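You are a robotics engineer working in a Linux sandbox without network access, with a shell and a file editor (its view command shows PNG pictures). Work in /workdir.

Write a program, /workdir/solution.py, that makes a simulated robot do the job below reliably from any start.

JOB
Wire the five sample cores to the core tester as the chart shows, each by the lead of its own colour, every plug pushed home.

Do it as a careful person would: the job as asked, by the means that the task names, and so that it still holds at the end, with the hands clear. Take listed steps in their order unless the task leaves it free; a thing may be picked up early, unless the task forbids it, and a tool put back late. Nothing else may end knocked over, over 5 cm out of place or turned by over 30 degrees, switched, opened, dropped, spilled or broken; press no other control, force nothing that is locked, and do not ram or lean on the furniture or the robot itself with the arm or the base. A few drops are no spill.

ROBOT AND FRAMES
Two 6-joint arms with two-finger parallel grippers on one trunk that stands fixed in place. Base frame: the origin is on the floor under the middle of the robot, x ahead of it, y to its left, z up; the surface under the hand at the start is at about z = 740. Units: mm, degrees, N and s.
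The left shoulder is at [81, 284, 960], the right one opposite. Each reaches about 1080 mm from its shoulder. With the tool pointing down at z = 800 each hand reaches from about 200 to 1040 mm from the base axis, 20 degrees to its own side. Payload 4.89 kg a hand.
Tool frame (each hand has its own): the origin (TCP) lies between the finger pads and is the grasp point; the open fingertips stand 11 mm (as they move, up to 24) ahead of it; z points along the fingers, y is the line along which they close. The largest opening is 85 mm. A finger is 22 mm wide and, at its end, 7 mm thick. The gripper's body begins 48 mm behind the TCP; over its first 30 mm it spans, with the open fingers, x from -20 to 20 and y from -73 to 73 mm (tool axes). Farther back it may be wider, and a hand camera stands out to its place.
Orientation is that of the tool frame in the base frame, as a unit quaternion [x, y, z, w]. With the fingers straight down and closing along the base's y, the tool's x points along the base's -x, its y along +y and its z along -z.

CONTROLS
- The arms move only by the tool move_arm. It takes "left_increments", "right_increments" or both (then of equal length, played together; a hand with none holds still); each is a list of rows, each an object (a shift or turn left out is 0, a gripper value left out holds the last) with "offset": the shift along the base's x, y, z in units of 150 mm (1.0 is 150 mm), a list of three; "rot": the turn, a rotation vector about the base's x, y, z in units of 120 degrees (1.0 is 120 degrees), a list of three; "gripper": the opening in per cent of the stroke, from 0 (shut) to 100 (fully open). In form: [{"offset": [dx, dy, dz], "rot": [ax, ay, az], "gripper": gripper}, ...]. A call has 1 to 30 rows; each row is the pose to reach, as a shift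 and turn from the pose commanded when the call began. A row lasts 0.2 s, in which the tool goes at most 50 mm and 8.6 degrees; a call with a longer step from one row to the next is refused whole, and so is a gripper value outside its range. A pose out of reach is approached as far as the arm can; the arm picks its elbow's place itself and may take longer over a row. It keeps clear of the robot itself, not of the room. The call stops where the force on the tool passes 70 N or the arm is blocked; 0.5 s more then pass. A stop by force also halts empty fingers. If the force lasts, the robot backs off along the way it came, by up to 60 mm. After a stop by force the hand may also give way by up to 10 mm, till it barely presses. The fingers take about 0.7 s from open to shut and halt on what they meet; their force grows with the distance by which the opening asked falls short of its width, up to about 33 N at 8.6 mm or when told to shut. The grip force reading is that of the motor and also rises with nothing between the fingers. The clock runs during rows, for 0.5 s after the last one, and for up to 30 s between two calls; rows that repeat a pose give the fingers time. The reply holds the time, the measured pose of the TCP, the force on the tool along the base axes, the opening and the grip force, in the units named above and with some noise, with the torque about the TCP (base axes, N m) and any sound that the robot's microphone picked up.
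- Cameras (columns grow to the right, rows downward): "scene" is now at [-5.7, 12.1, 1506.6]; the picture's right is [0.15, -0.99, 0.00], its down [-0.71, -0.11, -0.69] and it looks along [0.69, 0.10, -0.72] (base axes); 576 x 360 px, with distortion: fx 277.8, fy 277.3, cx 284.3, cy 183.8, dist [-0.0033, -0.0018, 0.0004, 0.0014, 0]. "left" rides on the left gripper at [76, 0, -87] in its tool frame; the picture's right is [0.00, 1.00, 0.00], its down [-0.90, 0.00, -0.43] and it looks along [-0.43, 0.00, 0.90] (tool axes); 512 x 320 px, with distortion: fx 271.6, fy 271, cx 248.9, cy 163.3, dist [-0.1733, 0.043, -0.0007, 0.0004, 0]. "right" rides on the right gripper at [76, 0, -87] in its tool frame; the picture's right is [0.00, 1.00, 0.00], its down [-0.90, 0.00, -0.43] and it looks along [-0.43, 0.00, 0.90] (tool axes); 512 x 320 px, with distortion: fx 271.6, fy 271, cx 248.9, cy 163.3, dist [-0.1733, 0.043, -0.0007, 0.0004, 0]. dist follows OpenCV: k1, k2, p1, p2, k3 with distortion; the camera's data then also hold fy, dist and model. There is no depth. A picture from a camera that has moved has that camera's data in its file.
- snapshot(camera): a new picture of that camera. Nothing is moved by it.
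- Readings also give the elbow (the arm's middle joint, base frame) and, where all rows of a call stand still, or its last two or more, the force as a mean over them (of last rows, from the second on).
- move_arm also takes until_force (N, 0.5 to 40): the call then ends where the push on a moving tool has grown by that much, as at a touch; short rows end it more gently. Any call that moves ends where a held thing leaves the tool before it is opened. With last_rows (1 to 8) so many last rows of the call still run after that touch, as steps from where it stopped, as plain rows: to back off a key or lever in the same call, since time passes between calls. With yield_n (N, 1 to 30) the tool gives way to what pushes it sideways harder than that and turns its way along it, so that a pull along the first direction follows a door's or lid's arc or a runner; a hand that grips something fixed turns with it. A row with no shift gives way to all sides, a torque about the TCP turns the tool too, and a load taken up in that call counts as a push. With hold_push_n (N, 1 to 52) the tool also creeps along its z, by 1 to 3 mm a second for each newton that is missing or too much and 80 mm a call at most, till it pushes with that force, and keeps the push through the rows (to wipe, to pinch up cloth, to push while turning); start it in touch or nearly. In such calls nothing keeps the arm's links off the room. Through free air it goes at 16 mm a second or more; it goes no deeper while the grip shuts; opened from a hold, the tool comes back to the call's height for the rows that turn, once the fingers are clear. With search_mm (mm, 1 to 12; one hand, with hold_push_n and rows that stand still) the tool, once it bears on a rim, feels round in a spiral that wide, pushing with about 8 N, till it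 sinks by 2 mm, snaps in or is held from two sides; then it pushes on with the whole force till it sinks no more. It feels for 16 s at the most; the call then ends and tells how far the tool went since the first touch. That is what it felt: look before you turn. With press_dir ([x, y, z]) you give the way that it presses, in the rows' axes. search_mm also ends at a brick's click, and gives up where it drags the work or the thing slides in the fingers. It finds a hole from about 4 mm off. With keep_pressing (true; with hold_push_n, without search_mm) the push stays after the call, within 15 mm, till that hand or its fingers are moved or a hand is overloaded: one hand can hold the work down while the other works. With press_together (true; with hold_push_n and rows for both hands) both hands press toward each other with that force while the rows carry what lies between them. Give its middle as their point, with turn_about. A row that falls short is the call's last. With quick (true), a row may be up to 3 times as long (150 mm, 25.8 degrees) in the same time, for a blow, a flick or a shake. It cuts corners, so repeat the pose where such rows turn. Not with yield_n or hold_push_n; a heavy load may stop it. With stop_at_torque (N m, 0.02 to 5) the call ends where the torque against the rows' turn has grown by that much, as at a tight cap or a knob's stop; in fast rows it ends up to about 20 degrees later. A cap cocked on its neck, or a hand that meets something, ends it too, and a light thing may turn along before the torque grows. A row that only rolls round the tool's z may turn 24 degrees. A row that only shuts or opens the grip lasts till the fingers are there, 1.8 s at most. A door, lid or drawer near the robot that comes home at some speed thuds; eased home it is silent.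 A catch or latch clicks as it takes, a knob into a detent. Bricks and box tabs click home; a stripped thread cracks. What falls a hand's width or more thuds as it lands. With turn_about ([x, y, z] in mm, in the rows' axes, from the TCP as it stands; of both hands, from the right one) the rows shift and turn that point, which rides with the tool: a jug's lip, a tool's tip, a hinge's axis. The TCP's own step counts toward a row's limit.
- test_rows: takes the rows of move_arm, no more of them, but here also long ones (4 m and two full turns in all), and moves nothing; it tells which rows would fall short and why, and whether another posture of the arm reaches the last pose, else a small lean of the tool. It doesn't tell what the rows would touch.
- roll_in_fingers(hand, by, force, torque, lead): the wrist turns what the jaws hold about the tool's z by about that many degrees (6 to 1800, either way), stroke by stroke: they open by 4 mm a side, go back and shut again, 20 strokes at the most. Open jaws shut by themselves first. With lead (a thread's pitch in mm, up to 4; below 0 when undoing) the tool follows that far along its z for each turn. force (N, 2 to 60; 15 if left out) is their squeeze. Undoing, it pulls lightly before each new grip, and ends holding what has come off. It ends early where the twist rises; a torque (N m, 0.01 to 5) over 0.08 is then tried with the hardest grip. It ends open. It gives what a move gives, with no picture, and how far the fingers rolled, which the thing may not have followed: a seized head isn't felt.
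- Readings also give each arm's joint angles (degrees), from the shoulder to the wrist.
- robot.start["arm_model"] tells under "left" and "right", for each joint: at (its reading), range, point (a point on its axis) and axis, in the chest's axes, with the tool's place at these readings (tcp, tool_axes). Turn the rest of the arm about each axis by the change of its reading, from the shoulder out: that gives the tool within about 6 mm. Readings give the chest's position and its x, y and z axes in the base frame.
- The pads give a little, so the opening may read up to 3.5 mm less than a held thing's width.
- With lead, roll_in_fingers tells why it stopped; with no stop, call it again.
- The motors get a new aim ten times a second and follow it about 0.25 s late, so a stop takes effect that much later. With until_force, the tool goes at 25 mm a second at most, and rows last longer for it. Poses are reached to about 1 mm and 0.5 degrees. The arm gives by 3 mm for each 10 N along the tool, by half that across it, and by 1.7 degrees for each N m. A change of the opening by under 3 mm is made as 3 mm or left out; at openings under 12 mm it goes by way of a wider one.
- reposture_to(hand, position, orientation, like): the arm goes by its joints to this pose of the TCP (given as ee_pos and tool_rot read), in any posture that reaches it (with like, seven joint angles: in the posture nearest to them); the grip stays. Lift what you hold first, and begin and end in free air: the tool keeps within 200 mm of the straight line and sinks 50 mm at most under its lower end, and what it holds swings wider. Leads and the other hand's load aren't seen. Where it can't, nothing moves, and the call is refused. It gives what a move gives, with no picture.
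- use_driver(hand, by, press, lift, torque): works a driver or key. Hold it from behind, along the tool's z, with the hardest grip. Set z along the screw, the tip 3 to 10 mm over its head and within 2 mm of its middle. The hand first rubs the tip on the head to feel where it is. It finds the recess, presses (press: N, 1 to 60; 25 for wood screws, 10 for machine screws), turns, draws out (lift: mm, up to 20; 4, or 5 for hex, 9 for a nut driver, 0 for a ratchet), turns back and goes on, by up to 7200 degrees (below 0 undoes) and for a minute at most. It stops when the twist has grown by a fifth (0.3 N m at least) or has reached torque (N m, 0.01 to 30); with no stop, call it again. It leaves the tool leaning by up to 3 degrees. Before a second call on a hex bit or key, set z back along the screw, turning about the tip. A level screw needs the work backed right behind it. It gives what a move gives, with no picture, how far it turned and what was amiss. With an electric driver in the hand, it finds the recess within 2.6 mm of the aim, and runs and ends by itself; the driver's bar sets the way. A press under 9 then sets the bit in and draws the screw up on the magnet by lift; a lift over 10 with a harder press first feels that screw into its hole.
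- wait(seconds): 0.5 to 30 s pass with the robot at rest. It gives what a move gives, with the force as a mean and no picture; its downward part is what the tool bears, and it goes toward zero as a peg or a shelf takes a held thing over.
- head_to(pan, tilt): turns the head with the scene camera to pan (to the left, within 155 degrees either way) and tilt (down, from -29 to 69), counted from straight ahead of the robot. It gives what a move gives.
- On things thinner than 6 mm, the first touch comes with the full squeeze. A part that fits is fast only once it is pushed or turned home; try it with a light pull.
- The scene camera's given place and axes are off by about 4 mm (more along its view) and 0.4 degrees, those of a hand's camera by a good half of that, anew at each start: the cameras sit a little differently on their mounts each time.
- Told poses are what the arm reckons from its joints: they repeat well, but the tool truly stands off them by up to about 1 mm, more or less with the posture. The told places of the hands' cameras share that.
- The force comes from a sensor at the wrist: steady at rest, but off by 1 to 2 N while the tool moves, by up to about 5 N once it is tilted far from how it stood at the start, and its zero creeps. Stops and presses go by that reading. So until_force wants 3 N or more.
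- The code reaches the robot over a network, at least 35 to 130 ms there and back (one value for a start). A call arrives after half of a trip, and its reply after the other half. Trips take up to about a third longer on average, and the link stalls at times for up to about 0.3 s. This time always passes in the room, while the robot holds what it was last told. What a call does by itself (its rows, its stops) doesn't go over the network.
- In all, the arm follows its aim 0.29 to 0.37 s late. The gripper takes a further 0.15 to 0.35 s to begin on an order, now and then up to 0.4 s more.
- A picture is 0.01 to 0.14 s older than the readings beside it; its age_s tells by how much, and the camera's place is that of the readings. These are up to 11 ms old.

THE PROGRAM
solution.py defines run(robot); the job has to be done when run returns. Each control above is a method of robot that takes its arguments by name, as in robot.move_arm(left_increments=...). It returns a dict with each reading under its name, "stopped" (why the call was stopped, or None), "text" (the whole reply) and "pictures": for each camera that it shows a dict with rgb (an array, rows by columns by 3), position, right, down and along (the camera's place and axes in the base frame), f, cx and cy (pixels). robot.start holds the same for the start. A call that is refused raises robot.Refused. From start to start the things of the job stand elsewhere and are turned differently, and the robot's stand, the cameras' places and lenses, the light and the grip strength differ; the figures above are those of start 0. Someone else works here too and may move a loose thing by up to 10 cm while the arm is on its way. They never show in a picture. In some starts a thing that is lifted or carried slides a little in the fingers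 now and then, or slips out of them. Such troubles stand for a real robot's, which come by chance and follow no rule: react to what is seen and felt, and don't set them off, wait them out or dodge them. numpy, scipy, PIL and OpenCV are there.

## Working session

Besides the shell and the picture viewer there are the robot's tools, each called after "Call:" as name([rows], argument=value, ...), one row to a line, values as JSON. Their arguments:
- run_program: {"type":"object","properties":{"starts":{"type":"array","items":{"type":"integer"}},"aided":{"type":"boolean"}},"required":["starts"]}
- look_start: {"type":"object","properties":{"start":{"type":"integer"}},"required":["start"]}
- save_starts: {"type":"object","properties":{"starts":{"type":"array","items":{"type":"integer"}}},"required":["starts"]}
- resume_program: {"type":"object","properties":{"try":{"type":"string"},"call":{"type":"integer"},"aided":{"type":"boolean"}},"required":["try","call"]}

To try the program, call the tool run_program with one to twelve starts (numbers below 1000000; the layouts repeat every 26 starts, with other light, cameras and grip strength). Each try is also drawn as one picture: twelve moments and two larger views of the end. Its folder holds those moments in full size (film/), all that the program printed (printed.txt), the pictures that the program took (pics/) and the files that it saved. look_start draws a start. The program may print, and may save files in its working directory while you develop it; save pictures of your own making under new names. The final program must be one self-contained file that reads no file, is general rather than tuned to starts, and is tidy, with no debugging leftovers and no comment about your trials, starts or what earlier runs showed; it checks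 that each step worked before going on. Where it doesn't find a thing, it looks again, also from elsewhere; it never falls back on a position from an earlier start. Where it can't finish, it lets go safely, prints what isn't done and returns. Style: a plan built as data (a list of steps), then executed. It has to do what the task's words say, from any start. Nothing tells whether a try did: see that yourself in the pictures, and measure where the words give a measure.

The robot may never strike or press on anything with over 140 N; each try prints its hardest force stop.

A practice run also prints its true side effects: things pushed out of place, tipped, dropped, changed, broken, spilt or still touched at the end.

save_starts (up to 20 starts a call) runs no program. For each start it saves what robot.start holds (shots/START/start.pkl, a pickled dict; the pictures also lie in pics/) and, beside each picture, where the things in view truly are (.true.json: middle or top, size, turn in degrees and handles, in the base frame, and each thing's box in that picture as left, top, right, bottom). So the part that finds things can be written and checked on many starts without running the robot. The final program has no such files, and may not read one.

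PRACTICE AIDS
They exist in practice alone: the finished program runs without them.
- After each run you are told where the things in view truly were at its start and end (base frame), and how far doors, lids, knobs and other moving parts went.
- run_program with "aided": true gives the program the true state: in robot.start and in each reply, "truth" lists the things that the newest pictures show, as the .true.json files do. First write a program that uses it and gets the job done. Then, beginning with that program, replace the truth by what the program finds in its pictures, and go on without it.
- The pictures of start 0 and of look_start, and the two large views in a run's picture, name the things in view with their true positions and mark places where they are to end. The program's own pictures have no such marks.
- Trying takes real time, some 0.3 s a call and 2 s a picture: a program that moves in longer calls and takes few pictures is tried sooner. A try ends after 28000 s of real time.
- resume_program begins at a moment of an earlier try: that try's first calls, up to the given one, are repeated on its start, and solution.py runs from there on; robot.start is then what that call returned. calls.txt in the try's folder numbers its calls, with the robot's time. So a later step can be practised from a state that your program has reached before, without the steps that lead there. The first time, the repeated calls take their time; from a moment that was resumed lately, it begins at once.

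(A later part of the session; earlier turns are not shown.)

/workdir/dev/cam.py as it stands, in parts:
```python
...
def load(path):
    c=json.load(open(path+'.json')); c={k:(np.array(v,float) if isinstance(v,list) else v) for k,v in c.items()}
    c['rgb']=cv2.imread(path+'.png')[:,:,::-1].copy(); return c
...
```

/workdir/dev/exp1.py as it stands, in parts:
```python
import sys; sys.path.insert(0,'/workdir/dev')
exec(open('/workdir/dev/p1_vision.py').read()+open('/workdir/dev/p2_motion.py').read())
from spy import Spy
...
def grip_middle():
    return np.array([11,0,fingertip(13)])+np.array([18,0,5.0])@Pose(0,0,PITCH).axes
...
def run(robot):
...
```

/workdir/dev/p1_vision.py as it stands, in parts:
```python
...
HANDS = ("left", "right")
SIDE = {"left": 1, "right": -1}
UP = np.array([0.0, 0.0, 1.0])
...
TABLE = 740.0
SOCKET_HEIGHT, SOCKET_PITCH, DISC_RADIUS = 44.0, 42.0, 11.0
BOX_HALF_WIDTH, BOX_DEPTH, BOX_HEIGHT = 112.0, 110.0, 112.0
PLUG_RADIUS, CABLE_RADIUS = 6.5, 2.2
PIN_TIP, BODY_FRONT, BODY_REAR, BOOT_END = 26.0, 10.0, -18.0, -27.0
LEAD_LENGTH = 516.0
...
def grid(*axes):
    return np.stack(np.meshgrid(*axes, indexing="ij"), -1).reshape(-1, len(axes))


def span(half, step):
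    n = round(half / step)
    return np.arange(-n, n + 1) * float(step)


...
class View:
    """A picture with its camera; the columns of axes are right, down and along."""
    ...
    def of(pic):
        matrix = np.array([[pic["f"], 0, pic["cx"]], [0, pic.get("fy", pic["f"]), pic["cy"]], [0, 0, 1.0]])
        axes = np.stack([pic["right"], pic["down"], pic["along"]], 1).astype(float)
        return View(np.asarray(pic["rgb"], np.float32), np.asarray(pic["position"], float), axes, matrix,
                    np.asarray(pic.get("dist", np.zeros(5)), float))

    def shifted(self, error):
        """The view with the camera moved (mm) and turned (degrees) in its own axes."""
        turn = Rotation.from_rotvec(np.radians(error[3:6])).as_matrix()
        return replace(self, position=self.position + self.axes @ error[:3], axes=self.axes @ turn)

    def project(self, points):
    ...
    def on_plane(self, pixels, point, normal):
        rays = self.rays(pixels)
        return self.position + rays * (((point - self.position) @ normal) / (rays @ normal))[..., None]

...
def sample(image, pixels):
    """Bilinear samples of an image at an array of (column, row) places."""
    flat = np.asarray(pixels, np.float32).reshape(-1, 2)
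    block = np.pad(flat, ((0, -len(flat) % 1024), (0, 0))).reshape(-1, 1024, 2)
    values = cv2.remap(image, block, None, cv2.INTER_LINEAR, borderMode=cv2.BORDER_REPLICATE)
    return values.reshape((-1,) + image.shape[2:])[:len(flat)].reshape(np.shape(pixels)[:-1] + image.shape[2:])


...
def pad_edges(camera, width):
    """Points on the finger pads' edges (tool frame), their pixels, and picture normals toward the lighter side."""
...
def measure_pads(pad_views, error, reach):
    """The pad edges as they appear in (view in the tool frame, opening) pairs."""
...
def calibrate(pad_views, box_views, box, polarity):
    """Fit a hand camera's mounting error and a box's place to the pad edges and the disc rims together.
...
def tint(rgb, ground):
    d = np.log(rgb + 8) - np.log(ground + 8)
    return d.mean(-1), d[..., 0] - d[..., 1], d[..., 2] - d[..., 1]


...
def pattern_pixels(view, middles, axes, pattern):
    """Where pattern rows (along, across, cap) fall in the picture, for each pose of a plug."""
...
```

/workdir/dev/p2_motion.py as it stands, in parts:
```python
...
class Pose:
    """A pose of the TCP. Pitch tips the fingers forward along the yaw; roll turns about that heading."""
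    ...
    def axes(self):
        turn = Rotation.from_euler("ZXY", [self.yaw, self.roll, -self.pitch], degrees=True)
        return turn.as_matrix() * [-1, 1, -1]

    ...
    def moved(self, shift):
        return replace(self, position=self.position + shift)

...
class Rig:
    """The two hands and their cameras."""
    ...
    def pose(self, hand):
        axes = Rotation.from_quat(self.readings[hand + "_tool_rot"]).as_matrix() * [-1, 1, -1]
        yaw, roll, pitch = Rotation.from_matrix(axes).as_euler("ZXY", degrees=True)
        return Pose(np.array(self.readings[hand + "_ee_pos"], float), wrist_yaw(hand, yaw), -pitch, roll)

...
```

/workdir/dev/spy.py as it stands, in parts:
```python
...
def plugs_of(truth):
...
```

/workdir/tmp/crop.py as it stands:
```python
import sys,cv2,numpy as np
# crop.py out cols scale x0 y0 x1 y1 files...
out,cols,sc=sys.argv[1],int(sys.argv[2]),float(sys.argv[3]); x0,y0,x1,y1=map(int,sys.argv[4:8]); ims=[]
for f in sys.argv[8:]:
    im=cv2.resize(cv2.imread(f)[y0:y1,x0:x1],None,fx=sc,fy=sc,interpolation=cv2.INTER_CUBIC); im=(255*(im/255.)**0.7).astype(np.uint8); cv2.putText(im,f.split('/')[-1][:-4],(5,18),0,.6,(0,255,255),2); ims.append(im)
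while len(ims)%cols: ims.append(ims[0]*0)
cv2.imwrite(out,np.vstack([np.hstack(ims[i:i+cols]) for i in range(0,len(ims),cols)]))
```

View /workdir/tmp/a.png

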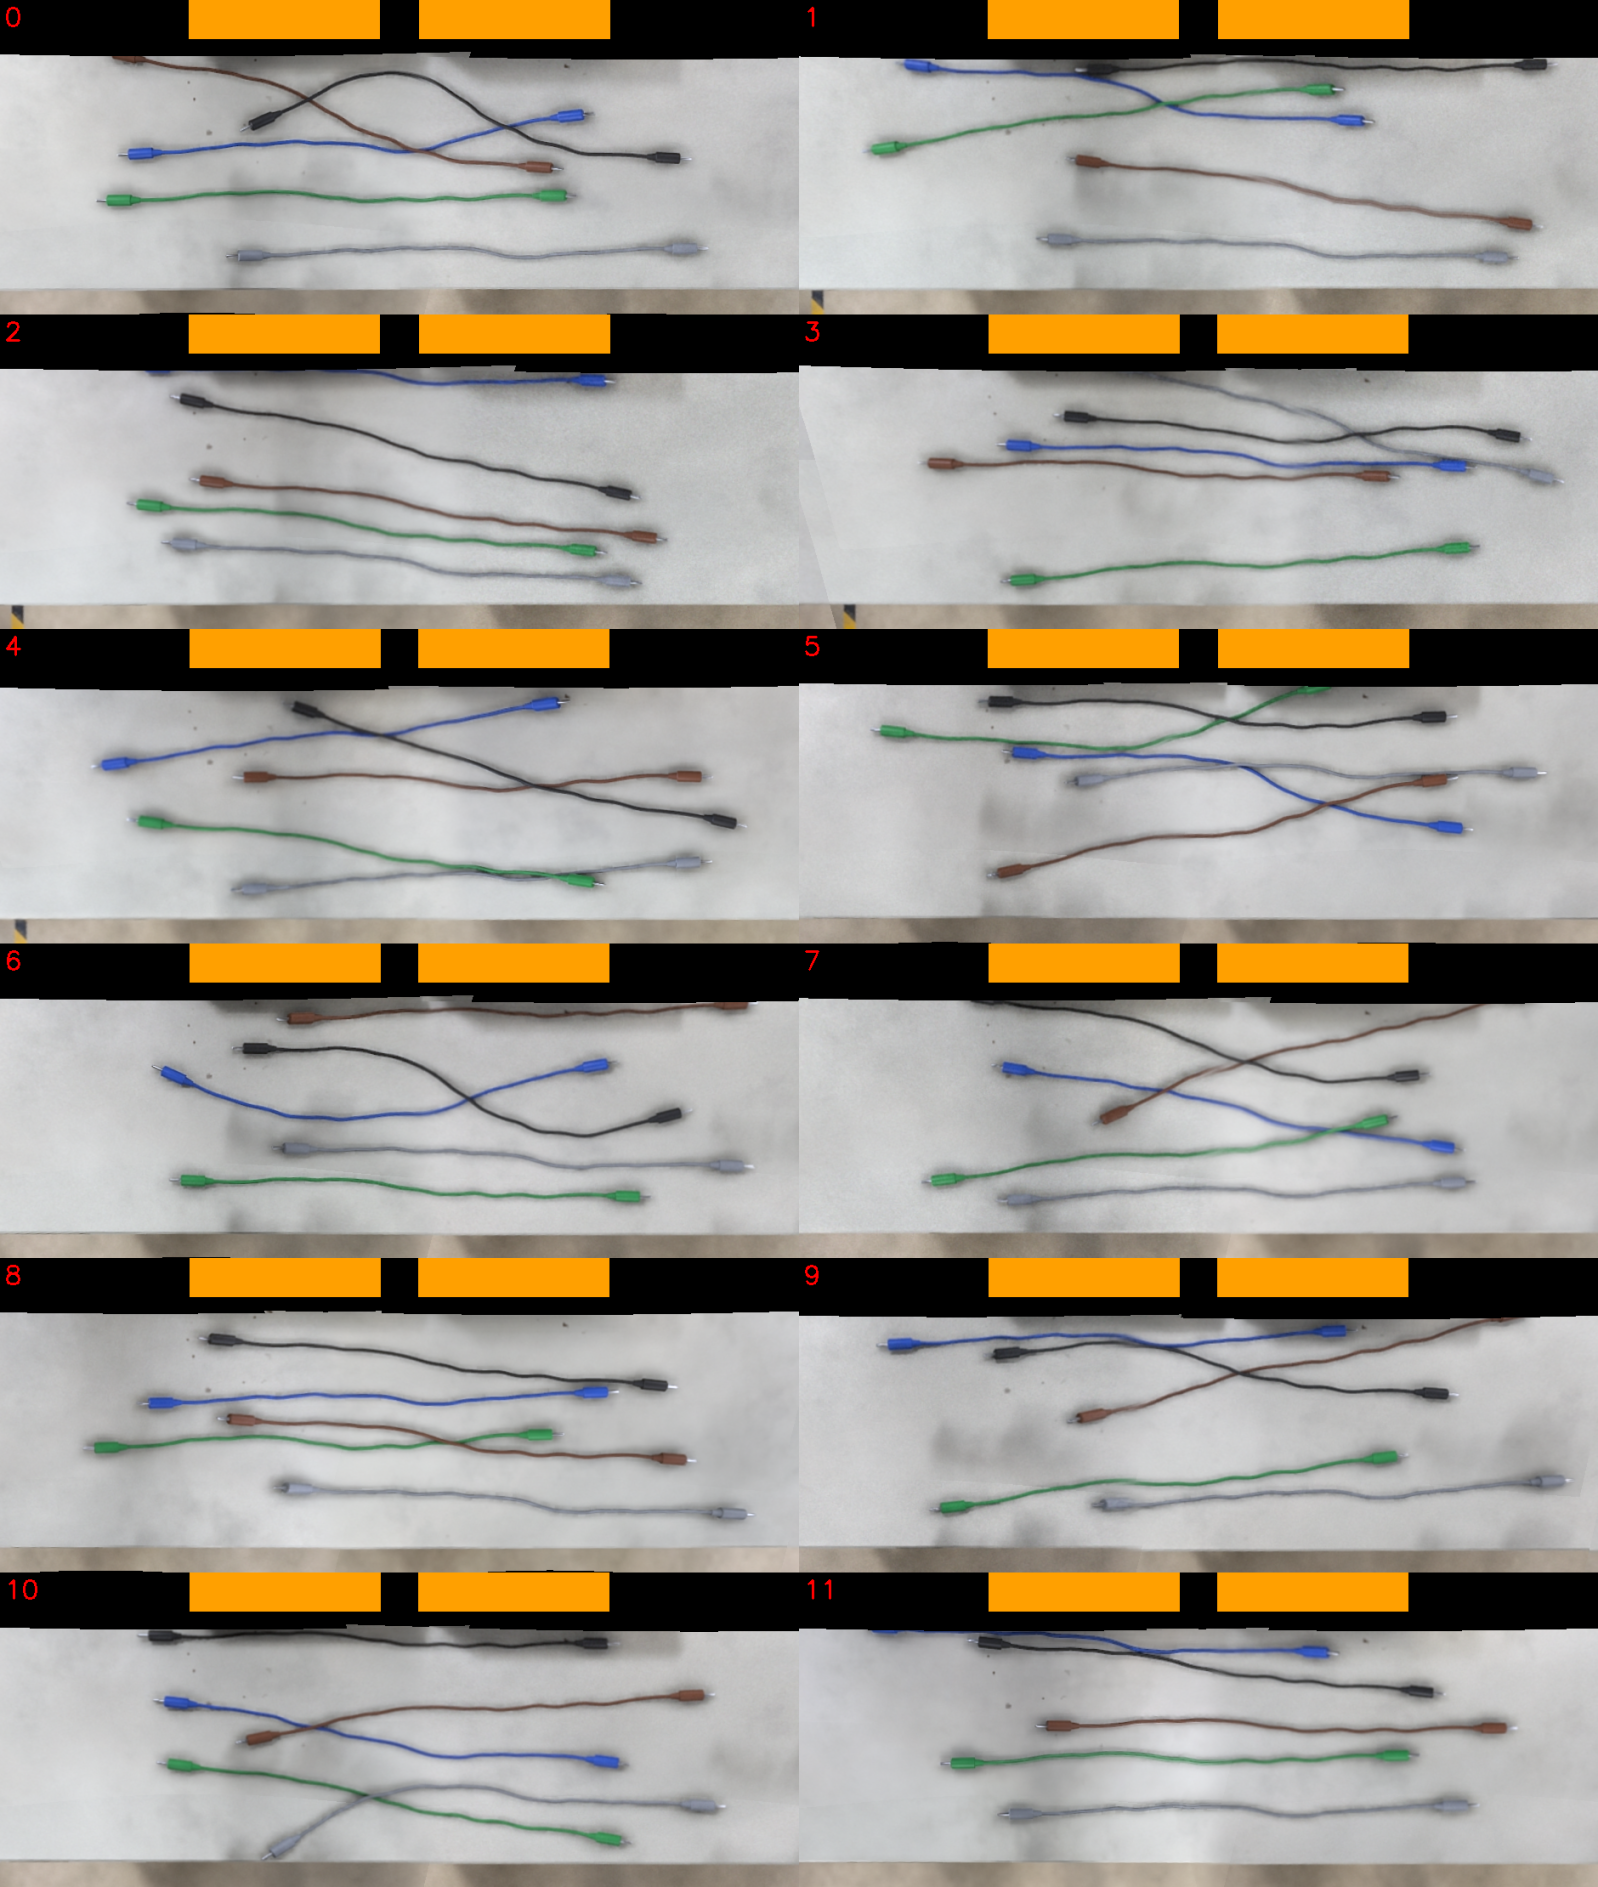

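```bash
cd /workdir && cat > tmp/roll.py <<'E'
import sys,pickle,json; sys.path.insert(0,'dev')
from exp1 import *
from spy import plugs_of
CAL=pickle.load(open('tmp/cal.pkl','rb'))
def hull(w):
    pts=[]
    out=[(23.6,w/2+7.5,11),(10,w/2+7.5,11),(8,w/2+13,12),(-14,w/2+15,14),(-16,w/2+30,14),(-24,w/2+33,14),(-48,56,20),(-70,66,20),(-80,66,20),(-104,40,38),(-160,40,38)]
    for a,b in zip(out,out[1:]):
        for z,y,x in np.linspace(a,b,5):
            for sx in(-1,1):
                for sy in(-1,1): pts.append((sx*x,sy*y,z))
    pts+=list(grid([65,100],[-15,15],[-86,-118]))+list(grid([-58],[-20,20],[-85,-123]))
    return np.array(pts)
H=hull(22)
def clear(pose,ys):
    Q=pose.position+H@pose.axes.T; best=1e9
    for y,h,f in((ys,82,874.5),(ys-269,112,874.5-3)):
        d=np.stack([f-Q[:,0],np.abs(Q[:,1]-y)-112,Q[:,2]-740-h],1)
        best=min(best,np.where(d.max(1)>0,np.linalg.norm(np.maximum(d,0),axis=1),d.max(1)).min())
    return best
for s in range(26):
    T=plugs_of(json.load(open(f'shots/{s}/pics/000_scene.true.json')))
    d0=pickle.load(open(f'shots/{s}/start.pkl','rb'))
    if s<12: ys=CAL[s][1]['left'].middle[1]
    else:
        v=View.of(d0['pictures']['scene']); best=None
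        for y in (94.5,144.5,194.5,244.5,294.5):
            q=sample(v.rgb,v.project(grid([900,930],[y-269-100,y-269+100,y-269-125,y-269+125],[852]))); o=(q[:,0]-q[:,2])/(q.sum(1)+1)
            sc=o[[0,1,4,5]].sum()-o[[2,3,6,7]].sum()
            if best is None or sc>best[0]: best=(sc,y)
        ys=best[1]
    line=[]
    for c,Pp,yaw,tilt in T:
        res=None
        for pitch in(6,0,-10,-20):
            for roll in sorted(range(-24,25,2),key=abs):
                p=Pose(np.zeros(3),yaw,pitch,roll); m=np.array([11,0,23.9])+np.array([19,0,1.5])@Pose(0,0,pitch).axes
                if clear(p.moved(Pp-p.axes@m),ys)>=3: res=(pitch,roll); break
            if res: break
        if res!=(6,0): line.append(f"{c}{'L' if yaw>0 else 'R'} u{874.5-Pp[0]:.0f} y{Pp[1]-ys+134.5:.0f} {res}")
    print(s,round(ys),line)
E
python tmp/roll.py; python tmp/crop.py tmp/b.png 1 8 60 0 230 160 runs/008_start21/pics/182_left.png
```

```text
0 195 []
1 246 ['greenR u58 y-145 (6, 10)', 'blackL u34 y117 (6, -18)']
2 245 ['blueL u14 y286 (6, -12)', 'blueR u30 y-229 (0, 24)', 'blackL u54 y245 (6, -4)']
3 294 ['greyL u12 y93 None']
4 244 ['blueR u40 y-175 (6, 18)', 'blackL u46 y116 (6, -8)']
5 144 ['greenR u20 y-143 None', 'blackL u38 y235 (6, -14)', 'blackR u56 y-278 (6, 10)']
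6 194 ['brownL u42 y121 (6, -14)']
7 195 ['blackL u18 y257 None']
8 94 ['blackL u50 y214 (6, -8)']
9 95 ['blueR u36 y-162 (6, 20)']
10 194 ['blackL u28 y284 (6, -12)', 'blackR u36 y-232 (6, 22)']
11 194 ['blueR u44 y-140 (6, 18)', 'blackL u34 y249 (6, -18)']
12 294 ['greyR u38 y-148 (6, 18)', 'blackL u44 y103 (6, -10)']
13 194 ['blueR u30 y-201 (6, 24)']
14 194 ['blackL u38 y201 (6, -16)', 'blackR u2 y-314 (6, 10)']
15 244 ['brownL u38 y160 (6, -16)', 'blackL u60 y244 (6, -2)', 'blackR u56 y-270 (6, 10)']
16 194 ['blackL u-2 y291 (6, -12)', 'blackR u72 y-220 (6, 4)']
17 244 ['blueR u54 y-183 (6, 10)']
18 144 ['brownL u32 y131 (6, -20)', 'blackL u54 y236 (6, -6)', 'blackR u56 y-279 (6, 12)']
19 194 ['greenR u38 y-122 (6, 20)', 'blackR u66 y-249 (6, 4)']
20 144 ['blackL u56 y162 (6, -4)']
21 194 ['blackL u62 y220 (6, -2)', 'blackR u28 y-295 (6, 4)']
22 194 ['blueR u36 y-160 (6, 22)']
23 194 ['blueL u30 y221 (6, -22)', 'blueR u10 y-295 (6, 4)']
24 194 ['blackL u40 y224 (6, -14)']
25 194 ['blueR u30 y-151 (6, 24)']
```

View /workdir/tmp/b.png

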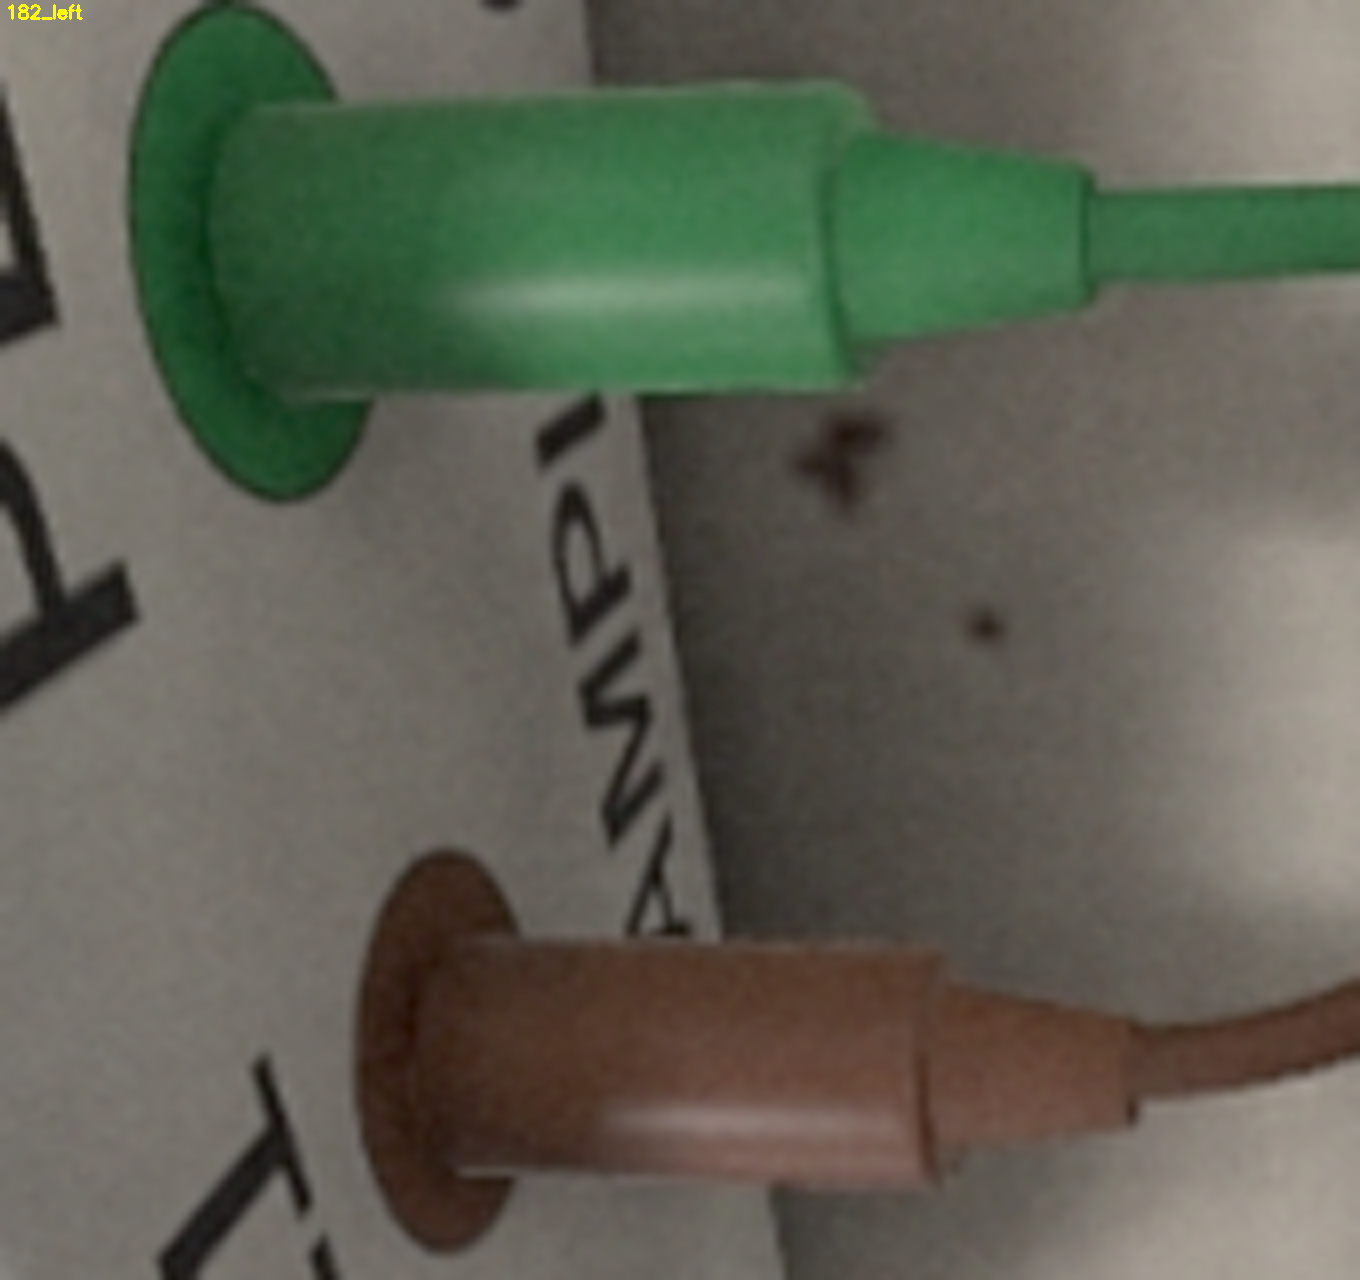

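```bash
cd /workdir && cat > dev/off.py <<'E'
"""Offline helpers."""
import json,pickle,glob,cv2,numpy as np
def pic(path):
    c=json.load(open(path+'.json')); c['rgb']=cv2.imread(path+'.png')[:,:,::-1].copy(); return c
def shots(run):
    """(call number, camera, picture, last move reply, truth) for each snapshot of a spied run"""
    L=pickle.load(open(f'{run}/spy.pkl','rb')); files=[f[:-4] for f in sorted(glob.glob(f'{run}/pics/*.png'),key=lambda f:int(f.split('/')[-1].split('_')[0])) if '/000_' not in f]
    snaps=[e for e in L if e['name']=='snapshot']; files=files[len(files)-len(snaps):] if len(files)>len(snaps) else files
    out=[];last=None;i=0
    for e in L:
        if e['name']=='snapshot':
            out.append(dict(n=e['n'],cam=e['kw']['camera'],path=files[i],reply=last,truth=e['reply'].get('truth'),notes=e['notes'],tag=e.get('tag'))); i+=1
        else: last=e['reply']
    return out
E
python - <<'E'
import sys; sys.path.insert(0,'dev')
from exp1 import *; from off import *
err=np.array([-3,2,.7,.1,-.1,-.1]); v=View.of(pic('runs/008_start21/pics/182_left')).shifted(err)
f=lambda u,w,z: v.on_plane(np.array([u/8+60-.5,w/8-.5]),np.array([0,0,z]),UP)
print('green front',f(212,225,791.5),'rear',f(822,215,791.5),'boot',f(1082,220,787.8),'disc',f(130,195,796))
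print('brown front',f(415,1050,791.5),'rear',f(920,1060,791.5),'boot',f(1130,1050,787.8),'disc',f(357,1040,796))
E
```

```text
green front [872.9 193.2 791.5] rear [846.1 193.6 791.5] boot [836.1 194.4 787.8] disc [873.5 191.1 796. ]
brown front [872.8 233.6 791.5] rear [846.  233.5 791.5] boot [836.1 234.7 787.8] disc [873.1 230.4 796. ]
```

```bash
cd /workdir && python - <<'E'
s=open('dev/p1_vision.py').read()
s=s.replace('SOCKET_HEIGHT, SOCKET_PITCH, DISC_RADIUS = 44.0, 42.0, 11.0','SOCKET_HEIGHT, SOCKET_PITCH, DISC_RADIUS = 45.0, 42.0, 11.0')
s=s.replace('PLUG_RADIUS, CABLE_RADIUS = 6.5, 2.2','PLUG_RADIUS, CABLE_RADIUS = 6.5, 2.0')
s=s.replace('PIN_TIP, BODY_FRONT, BODY_REAR, BOOT_END = 26.0, 10.0, -18.0, -27.0','PIN_TIP, BODY_FRONT, BODY_REAR, BOOT_END = 25.0, 10.0, -17.0, -27.0')
open('dev/p1_vision.py','w').write(s)
E
cat > tmp/ih.py <<'E'
import sys; sys.path.insert(0,'dev')
from exp1 import *; from off import *; from spy import plugs_of
def outline():
    rows=[]
    def arc(place,radius,sign,laterals,weight):
        for t in laterals:
            for side in(-1,1):
                c=np.sqrt(radius**2-t*t); n=np.array([sign*c,side*t])/radius
                rows.append([(place+k*1.0*n[0],side*t+k*.6*n[1],sign*c,weight) for k in(-1,1)])
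    def sides(pts,weight):
        for s,r in pts:
            for side in(-1,1): rows.append([(s,side*(r+k*.6),0,weight) for k in(-1,1)])
    arc(BODY_FRONT,6.5,1,[1,2.4,3,3.6,4.2,4.8],1)
    arc(BODY_REAR,6.5,-1,[4.8,5.2,5.6],1)
    arc(BODY_REAR,6.5,1,[1,2.5,4],.6)
    arc(BOOT_END,2.8,-1,[2.3],1)
    sides([(s,np.interp(s,[-27,-17],[2.8,4.7])+.1) for s in(-23,-25,-27)]+[(-30.5,2)],.6)
    arc(PIN_TIP-1.5,1.9,1,[.3,1.2],1)
    return np.array(rows)
O=outline()
def fit(view,m0,p0):
    img=np.log(cv2.GaussianBlur(view.rgb,(0,0),.6)+12)
    st=grid(span(9,.3),[0],span(21,1)); p=np.radians(p0+st[:,2])
    ax=np.stack([-np.cos(p),0*p,np.sin(p)],1); up=np.stack([-np.sin(p),0*p,-np.cos(p)],1); a0=np.array([-np.cos(np.radians(p0)),0,np.sin(np.radians(p0))])
    mid=m0-8*a0+(8+st[:,:1])*ax+st[:,1:2]*up
    v=sample(img,pattern_pixels(view,mid,ax,O.reshape(-1,4))).reshape(len(st),-1,2,3)
    e=np.minimum(np.abs(v[:,:,1]-v[:,:,0]).max(-1),.45)@O[:,0,3]/O[:,0,3].sum()/.45
    sc=e-0.004*(st[:,0]/3)**2-.004*(st[:,2]/5)**2
    i=sc.argmax(); return st[i],e[i],mid[i],ax[i]
ERR={'left':np.array([-3,2,.7,.1,-.1,-.1]),'right':np.array([.3,-2.5,-.4,0,-.2,-.1])}
tiles=[]
for run in('runs/008_start21','runs/009_start21'):
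  for s in shots(run):
    h=s['cam']
    if h=='scene' or s['reply'] is None or not 12<s['reply'][h+'_width']<14: continue
    rig=Rig.__new__(Rig); rig.readings=s['reply']; pose=rig.pose(h)
    if pose.position[0]>835 and run.startswith('runs/008'): continue
    v=View.of(pic(s['path'])).shifted(ERR[h]); v=replace(v,position=(v.position-pose.position)@pose.axes,axes=pose.axes.T@v.axes)
    t=min(plugs_of(s['truth']),key=lambda t:np.linalg.norm(t[1]-pose.position))
    st,e,mid,ax=fit(v,grip_middle(),12); print(s['path'][-9:],t[0],st,'%.2f'%e,mid,'truth',(t[1]-pose.position)@pose.axes,t[3])
    im=cv2.resize((255*(v.rgb[160:270,222:282,::-1]/255)**.7).astype(np.uint8),None,fx=4,fy=4,interpolation=cv2.INTER_CUBIC)
    for q in pattern_pixels(v,mid[None],ax[None],O.mean(1))[0]: cv2.circle(im,(int((q[0]-222+.5)*4),int((q[1]-160+.5)*4)),1,(0,255,255),-1)
    tiles.append(im)
while len(tiles)%6: tiles.append(tiles[0]*0)
cv2.imwrite('tmp/a.png',np.vstack([np.hstack(tiles[i:i+6]) for i in range(0,len(tiles),6)]))
E
python tmp/ih.py
```

```text
/042_left grey [-1.5  0.  -1. ] 0.72 [-6.2  0.  22.3] truth [-4.2  0.2 21.6] 90
043_right grey [0.6 0.  1. ] 0.68 [-8.2  0.  23. ] truth [-8.6 -0.7 23.3] 90
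/049_left grey [  0.6   0.  -21. ] 0.54 [-8.3  0.  19.7] truth [-3.7 -0.2 22.2] 91
054_right grey [  2.1   0.  -13. ] 0.73 [-9.9  0.  20.9] truth [-7.7 -0.7 23.4] 90
/080_left green [1.2 0.  1. ] 0.84 [-8.8  0.  23.2] truth [-5.5  0.4 22.1] 90
081_right green [ 0.3  0.  -1. ] 0.81 [-8.   0.  22.7] truth [-10.8  -0.9  23.1] 90
/087_left green [  1.5   0.  -17. ] 0.84 [-9.3  0.  20.3] truth [-5.4 -0.6 22.8] 90
092_right green [2.4 0.  0. ] 0.83 [-10.    0.   23.2] truth [-10.   -0.7  23.4] 90
/118_left blue [0.6 0.  2. ] 0.82 [-8.2  0.  23.2] truth [-4.9  0.1 22.1] 90
119_right blue [0.6 0.  2. ] 0.82 [-8.2  0.  23.2] truth [-9.8 -0.1 23.5] 90
/125_left blue [  0.9   0.  -17. ] 0.92 [-8.7  0.  20.3] truth [-4.5 -0.2 22.9] 90
130_right blue [0.3 0.  0. ] 0.86 [-7.9  0.  22.8] truth [-8.7 -0.5 22.9] 90
/154_left brown [1.2 0.  0. ] 0.81 [-8.8  0.  23. ] truth [-4.6  0.3 21.7] 90
155_right brown [2.4 0.  3. ] 0.81 [-9.9  0.  23.8] truth [-10.6  -0.3  23.2] 90
/161_left brown [  1.5   0.  -19. ] 0.94 [-9.3  0.  19.9] truth [-4.6  0.1 22.6] 91
165_right brown [3.3 0.  2. ] 0.83 [-10.8   0.   23.8] truth [-9.3 -1.5 23. ] 90
117_right grey [  0.6   0.  -15. ] 0.70 [-8.4  0.  20.6] truth [-7.7 -0.5 23.2] 95
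```

View /workdir/tmp/a.png

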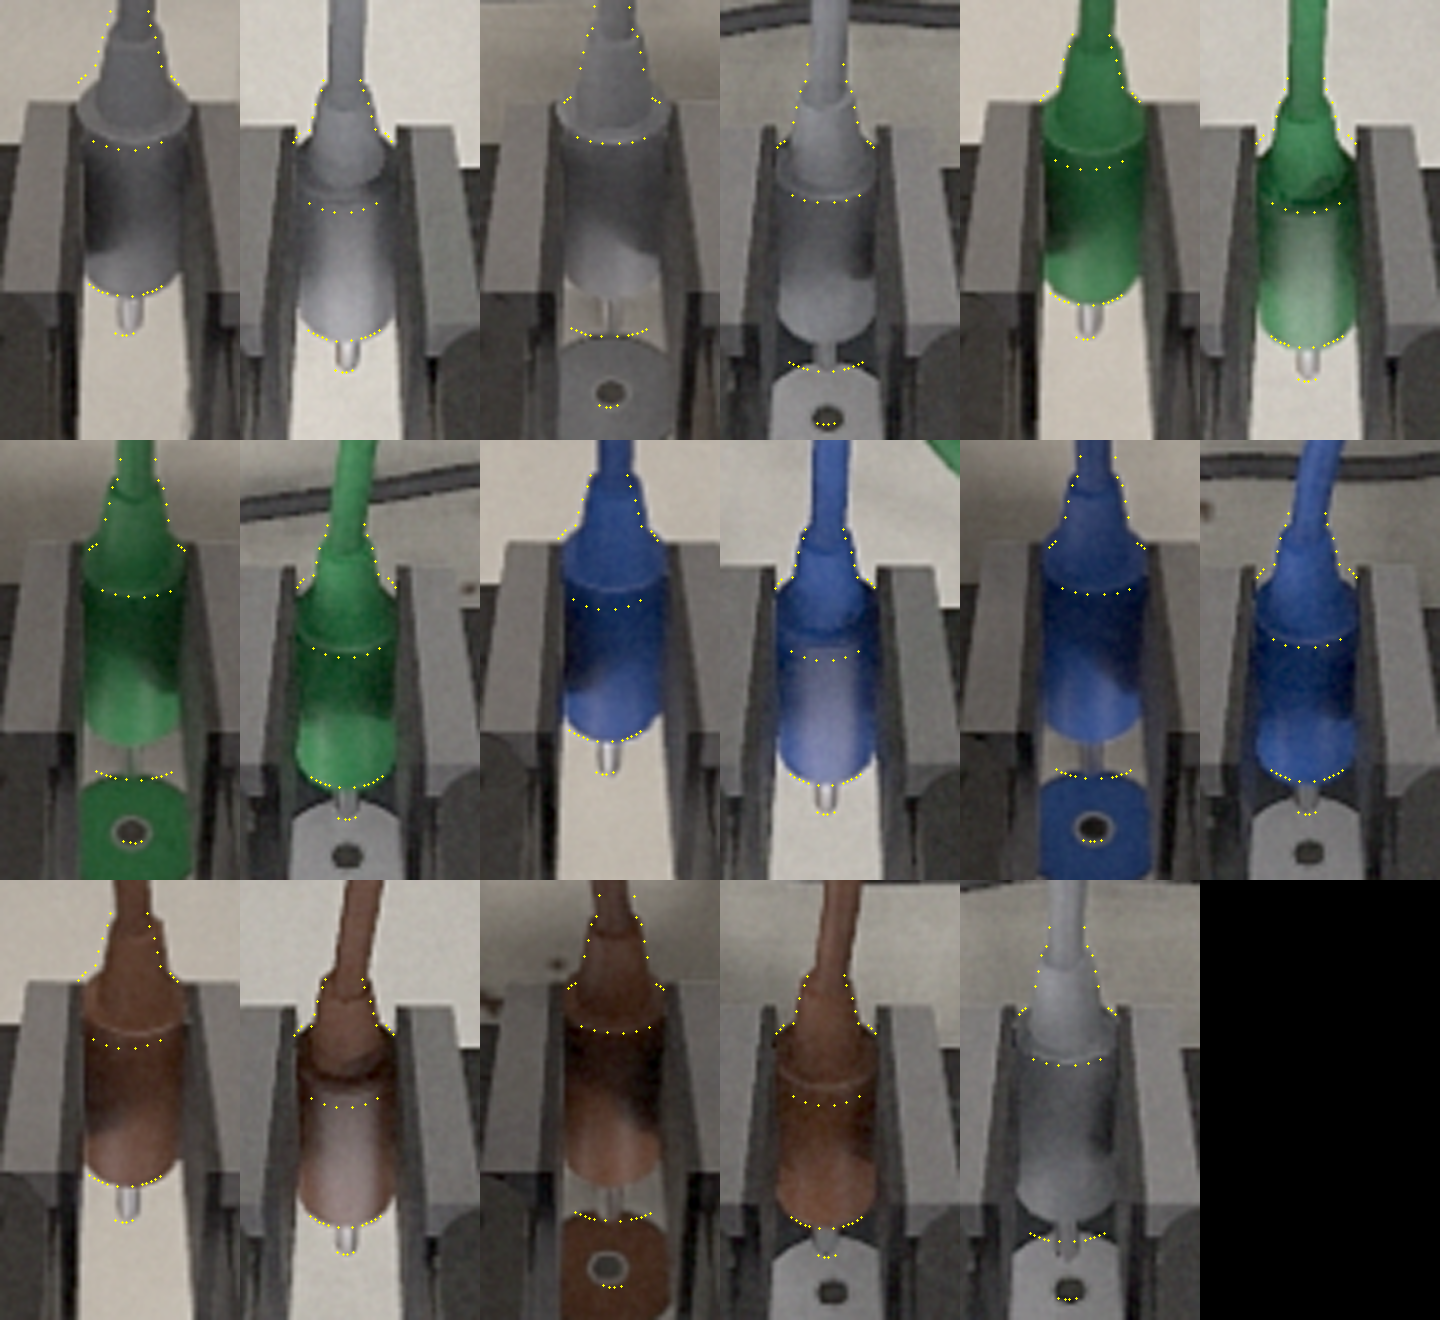

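```bash
cd /workdir && cat > tmp/cc.py <<'E'
import sys; sys.path.insert(0,'dev')
from exp1 import *; from off import *
np.set_printoptions(precision=2)
tiles=[]
for run in('runs/008_start21','runs/008_start0'):
  pads,views,rough=pickle.load(open(run+'/cal.pkl','rb'))
  for h in HANDS:
    err,box,q=calibrate(pads[h],views[h],rough[h],-SIDE[h]); print(h,err,box.middle,[v.position for v,w in pads[h]],[w for v,w in pads[h]])
    for v,pts,px,nr in measure_pads(pads[h],err,0): print('  res',np.abs(((v.shifted(err).project(pts)-px)*nr).sum(1)).mean().round(2),len(pts))
    for k in range(4): print('   single',k,*[x if i==0 else x.middle for i,x in enumerate(calibrate(pads[h],views[h][k:k+1],box,-SIDE[h])[:2])])
    v,w=pads[h][1]; im=cv2.resize((255*(v.rgb[170:290,190:310,::-1]/255)**.7).astype(np.uint8),None,fx=4,fy=4,interpolation=cv2.INTER_CUBIC)
    for q in pad_edges(v.shifted(err),w)[1]: cv2.circle(im,(int((q[0]-190+.5)*4),int((q[1]-170+.5)*4)),1,(0,255,255),-1)
    tiles.append(im)
cv2.imwrite('tmp/a.png',np.hstack(tiles))
for s in shots('runs/008_start21')[:60]:
    h=s['cam']
    if h=='scene': continue
    rig=Rig.__new__(Rig); rig.readings=s['reply']; pose=rig.pose(h); v=View.of(pic(s['path'])); print(s['path'][-9:],(v.position-pose.position)@pose.axes,end='; ')
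E
python tmp/cc.py
```

```text
left [-2.95  1.99  0.67  0.1  -0.15 -0.07] [874.6  194.64 785.35] [array([ 76.6 ,   0.29, -87.24]), array([ 77.05,   0.09, -87.45])] [85.2, 26.0]
  res 0.32 60
  res 0.58 60
   single 0 [-2.92  1.87  1.01  0.07 -0.14  0.  ] [874.76 194.66 785.26]
   single 1 [-2.97  1.81  1.04  0.03 -0.12  0.01] [875.15 194.8  784.7 ]
   single 2 [-3.02  1.79  1.06  0.02 -0.09  0.01] [874.76 194.64 785.27]
   single 3 [-2.91  1.83  1.04  0.05 -0.16 -0.01] [875.2  194.74 785.34]
right [ 0.3  -2.47 -0.43  0.   -0.21 -0.07] [874.63 -74.21 784.16] [array([ 74.9 ,   0.3 , -86.63]), array([ 74.87,   0.3 , -87.04])] [85.2, 25.6]
  res 0.16 60
  res 0.36 54
   single 0 [ 0.09 -2.42 -0.45  0.04 -0.07 -0.  ] [874.73 -73.69 783.98]
   single 1 [ 0.08 -2.43 -0.44  0.03 -0.07 -0.  ] [874.58 -73.96 783.98]
   single 2 [ 0.11 -2.43 -0.44  0.03 -0.08 -0.01] [874.42 -73.89 784.45]
   single 3 [ 0.09 -2.44 -0.43  0.03 -0.07 -0.01] [875.08 -74.   783.87]
left [ 1.14  0.86  1.78 -0.02  0.03 -0.12] [873.87 195.83 784.21] [array([ 76.57,  -0.69, -87.22]), array([ 76.72,  -0.59, -87.54])] [85.1, 26.1]
  res 0.33 60
  res 0.35 60
   single 0 [ 1.31  0.72  2.14 -0.06 -0.04 -0.08] [874.11 195.64 784.07]
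   single 1 [ 1.26  0.68  2.17 -0.08 -0.01 -0.08] [874.07 195.95 783.87]
   single 2 [ 1.26  0.66  2.18 -0.09 -0.01 -0.08] [874.03 195.58 784.07]
   single 3 [ 1.27  0.75  2.13 -0.05 -0.01 -0.07] [874.54 195.87 784.1 ]
right [-1.34 -3.44  3.44 -0.28  0.11 -0.26] [874.58 -75.15 783.45] [array([ 74.9,   0.7, -86.9]), array([ 75.31,   0.9 , -87.25])] [85.1, 26.4]
  res 0.17 60
  res 0.25 60
   single 0 [-1.04 -2.92  3.12 -0.01  0.01 -0.14] [873.67 -75.42 783.07]
   single 1 [-1.05 -2.91  3.11  0.    0.01 -0.14] [873.95 -75.17 783.28]
   single 2 [-1.05 -2.93  3.13 -0.01  0.02 -0.14] [874.25 -75.15 783.47]
   single 3 [-1.04 -2.91  3.12 -0.    0.01 -0.14] [874.36 -75.29 783.15]
/002_left [ 76.6    0.29 -87.24]; 003_right [ 74.9    0.3  -86.63]; /005_left [ 77.05   0.09 -87.45]; 006_right [ 74.87   0.3  -87.04]; /009_left [ 75.98   0.1  -88.21]; 010_right [ 75.47   0.31 -86.68]; /012_left [ 76.21   0.26 -88.42]; 013_right [ 75.27   0.93 -86.23]; /015_left [ 76.26   0.25 -88.06]; 016_right [ 75.33   0.22 -86.23]; /019_left [ 76.46   0.15 -88.34]; 020_right [ 75.02   0.47 -86.75]; /022_left [ 76.08   0.16 -88.22]; 023_right [ 75.64   0.28 -86.35]; /026_left [ 76.63   0.05 -87.89]; 027_right [ 74.69   0.35 -87.05]; /029_left [ 76.5    0.09 -87.72]; 030_right [ 74.46   0.32 -86.83]; /033_left [ 75.39   0.98 -87.98]; 034_right [ 76.14   0.75 -86.73]; /042_left [ 75.03   1.06 -88.16]; 043_right [ 75.8    0.78 -87.5 ]; /049_left [ 76.43   0.45 -88.11]; /053_left [ 76.3    0.17 -88.15]; 054_right [ 75.31   0.5  -86.36]; 056_right [ 75.16   0.18 -86.62]; 059_right [ 75.35   0.13 -86.88]; /064_left [ 76.37   0.04 -88.23]; 065_right [ 74.87   0.01 -86.87]; /067_left [ 76.7    0.26 -87.75]; 068_right [ 74.97   0.51 -86.83]; /071_left [ 75.42   0.88 -87.77]; 072_right [ 75.7    1.09 -86.89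]; /080_left [ 75.23   0.87 -87.95]; 081_right [ 76.2    0.41 -86.98]; /087_left [ 76.59  -0.21 -88.05]; /091_left [ 76.65  -0.15 -87.91]; 092_right [ 75.02   0.35 -86.79]; 094_right [ 75.63   0.24 -86.61]; 097_right [ 75.03  -0.15 -86.64]; /102_left [ 76.66   0.3  -88.04]; 103_right [ 75.2    0.31 -87.  ]; /105_left [ 76.98   0.41 -88.32]; 106_right [ 74.86   0.51 -87.57]; /109_left [ 75.34   0.79 -87.72]; 110_right [ 75.92   0.69 -86.86]; /118_left [ 75.6    1.09 -88.24]; 119_right [ 76.29   0.44 -86.59]; /125_left [ 76.69  -0.21 -87.86]; /129_left [ 76.44   0.15 -88.24]; 130_right [ 75.26   0.14 -86.72]; 132_right [ 75.21   0.21 -86.71]; 135_right [ 75.14   0.36 -86.41]; /139_left [ 77.02  -0.16 -88.59]; 
```

View /workdir/tmp/a.png

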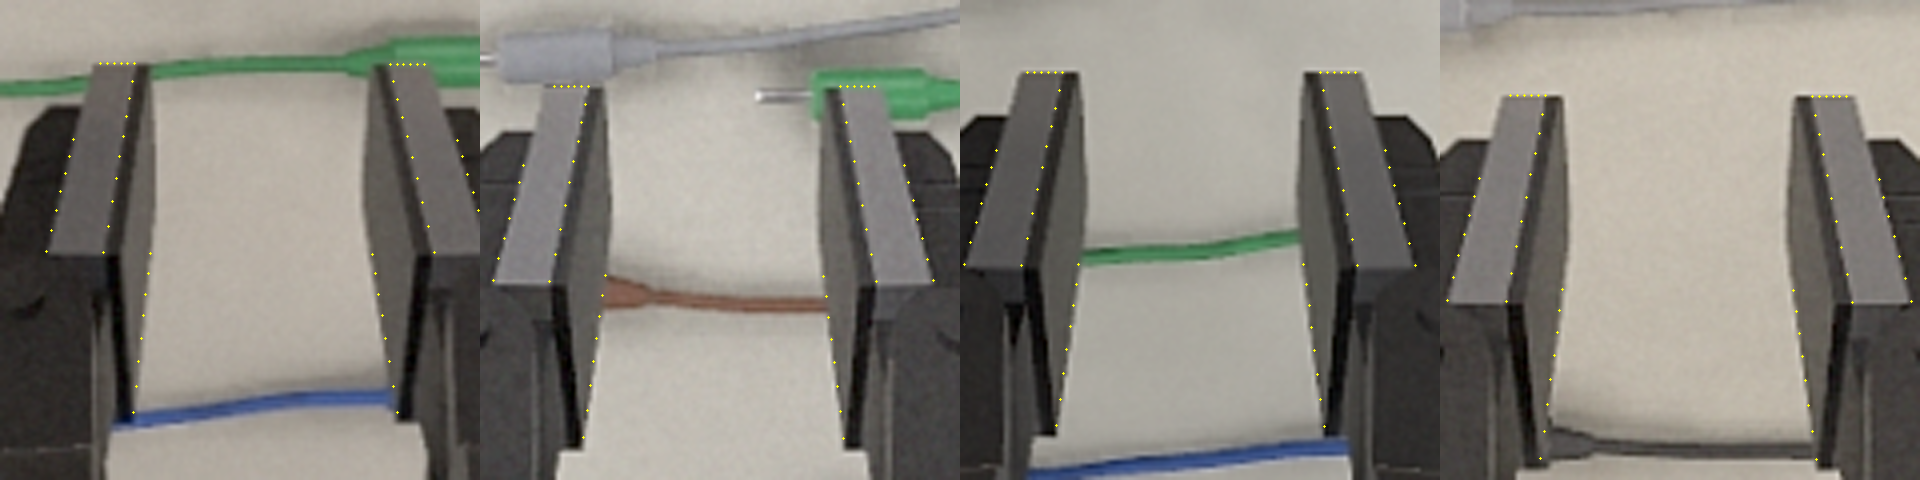

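```bash
cd /workdir
cat > tmp/gr.py <<'E'
import sys,pickle; sys.path.insert(0,'dev')
from p1_vision import *; from off import *
tiles=[]
fs=[('runs/008_start0/pics/032_left',1.5),('runs/008_start0/pics/033_right',1.5),('runs/008_start21/pics/033_left',1.5),('runs/008_start21/pics/176_right',1)]
V=[(View.of(pic(f)),s) for f,s in fs]
for s,t,c in((1,'near','right'),(3,'far','left'),(7,'near','left'),(10,'near','left'),(5,'far','right')):
    log=pickle.load(open(f'runs/006_start{s}/log.pkl','rb')); V.append(([View.of(r['pictures'][c]) for tt,cc,r in log if (tt,cc)==(t,c)][0],1))
for view,scale in V:
    rgb = cv2.GaussianBlur(view.rgb, (0, 0), max(0.6, 0.5 * scale))[:188]
    small = cv2.resize(rgb, None, fx=0.5 / scale, fy=0.5 / scale, interpolation=cv2.INTER_AREA)
    ground = cv2.medianBlur(np.round(small).astype(np.uint8), 25).astype(np.float32)
    ground = cv2.resize(cv2.GaussianBlur(ground, (0, 0), 2), rgb.shape[1::-1])
    light, red, blue = tint(rgb, ground)
    g=lambda a:cv2.cvtColor(np.clip(a*255,0,255).astype(np.uint8),cv2.COLOR_GRAY2BGR)
    tiles.append(np.hstack([view.rgb[:188,:,::-1].astype(np.uint8),g((blue-red+.05)/.3),g(.5+light*.6)]))
cv2.imwrite('tmp/a.png',np.vstack(tiles))
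E
python tmp/gr.py
```

```text
(no output)
```

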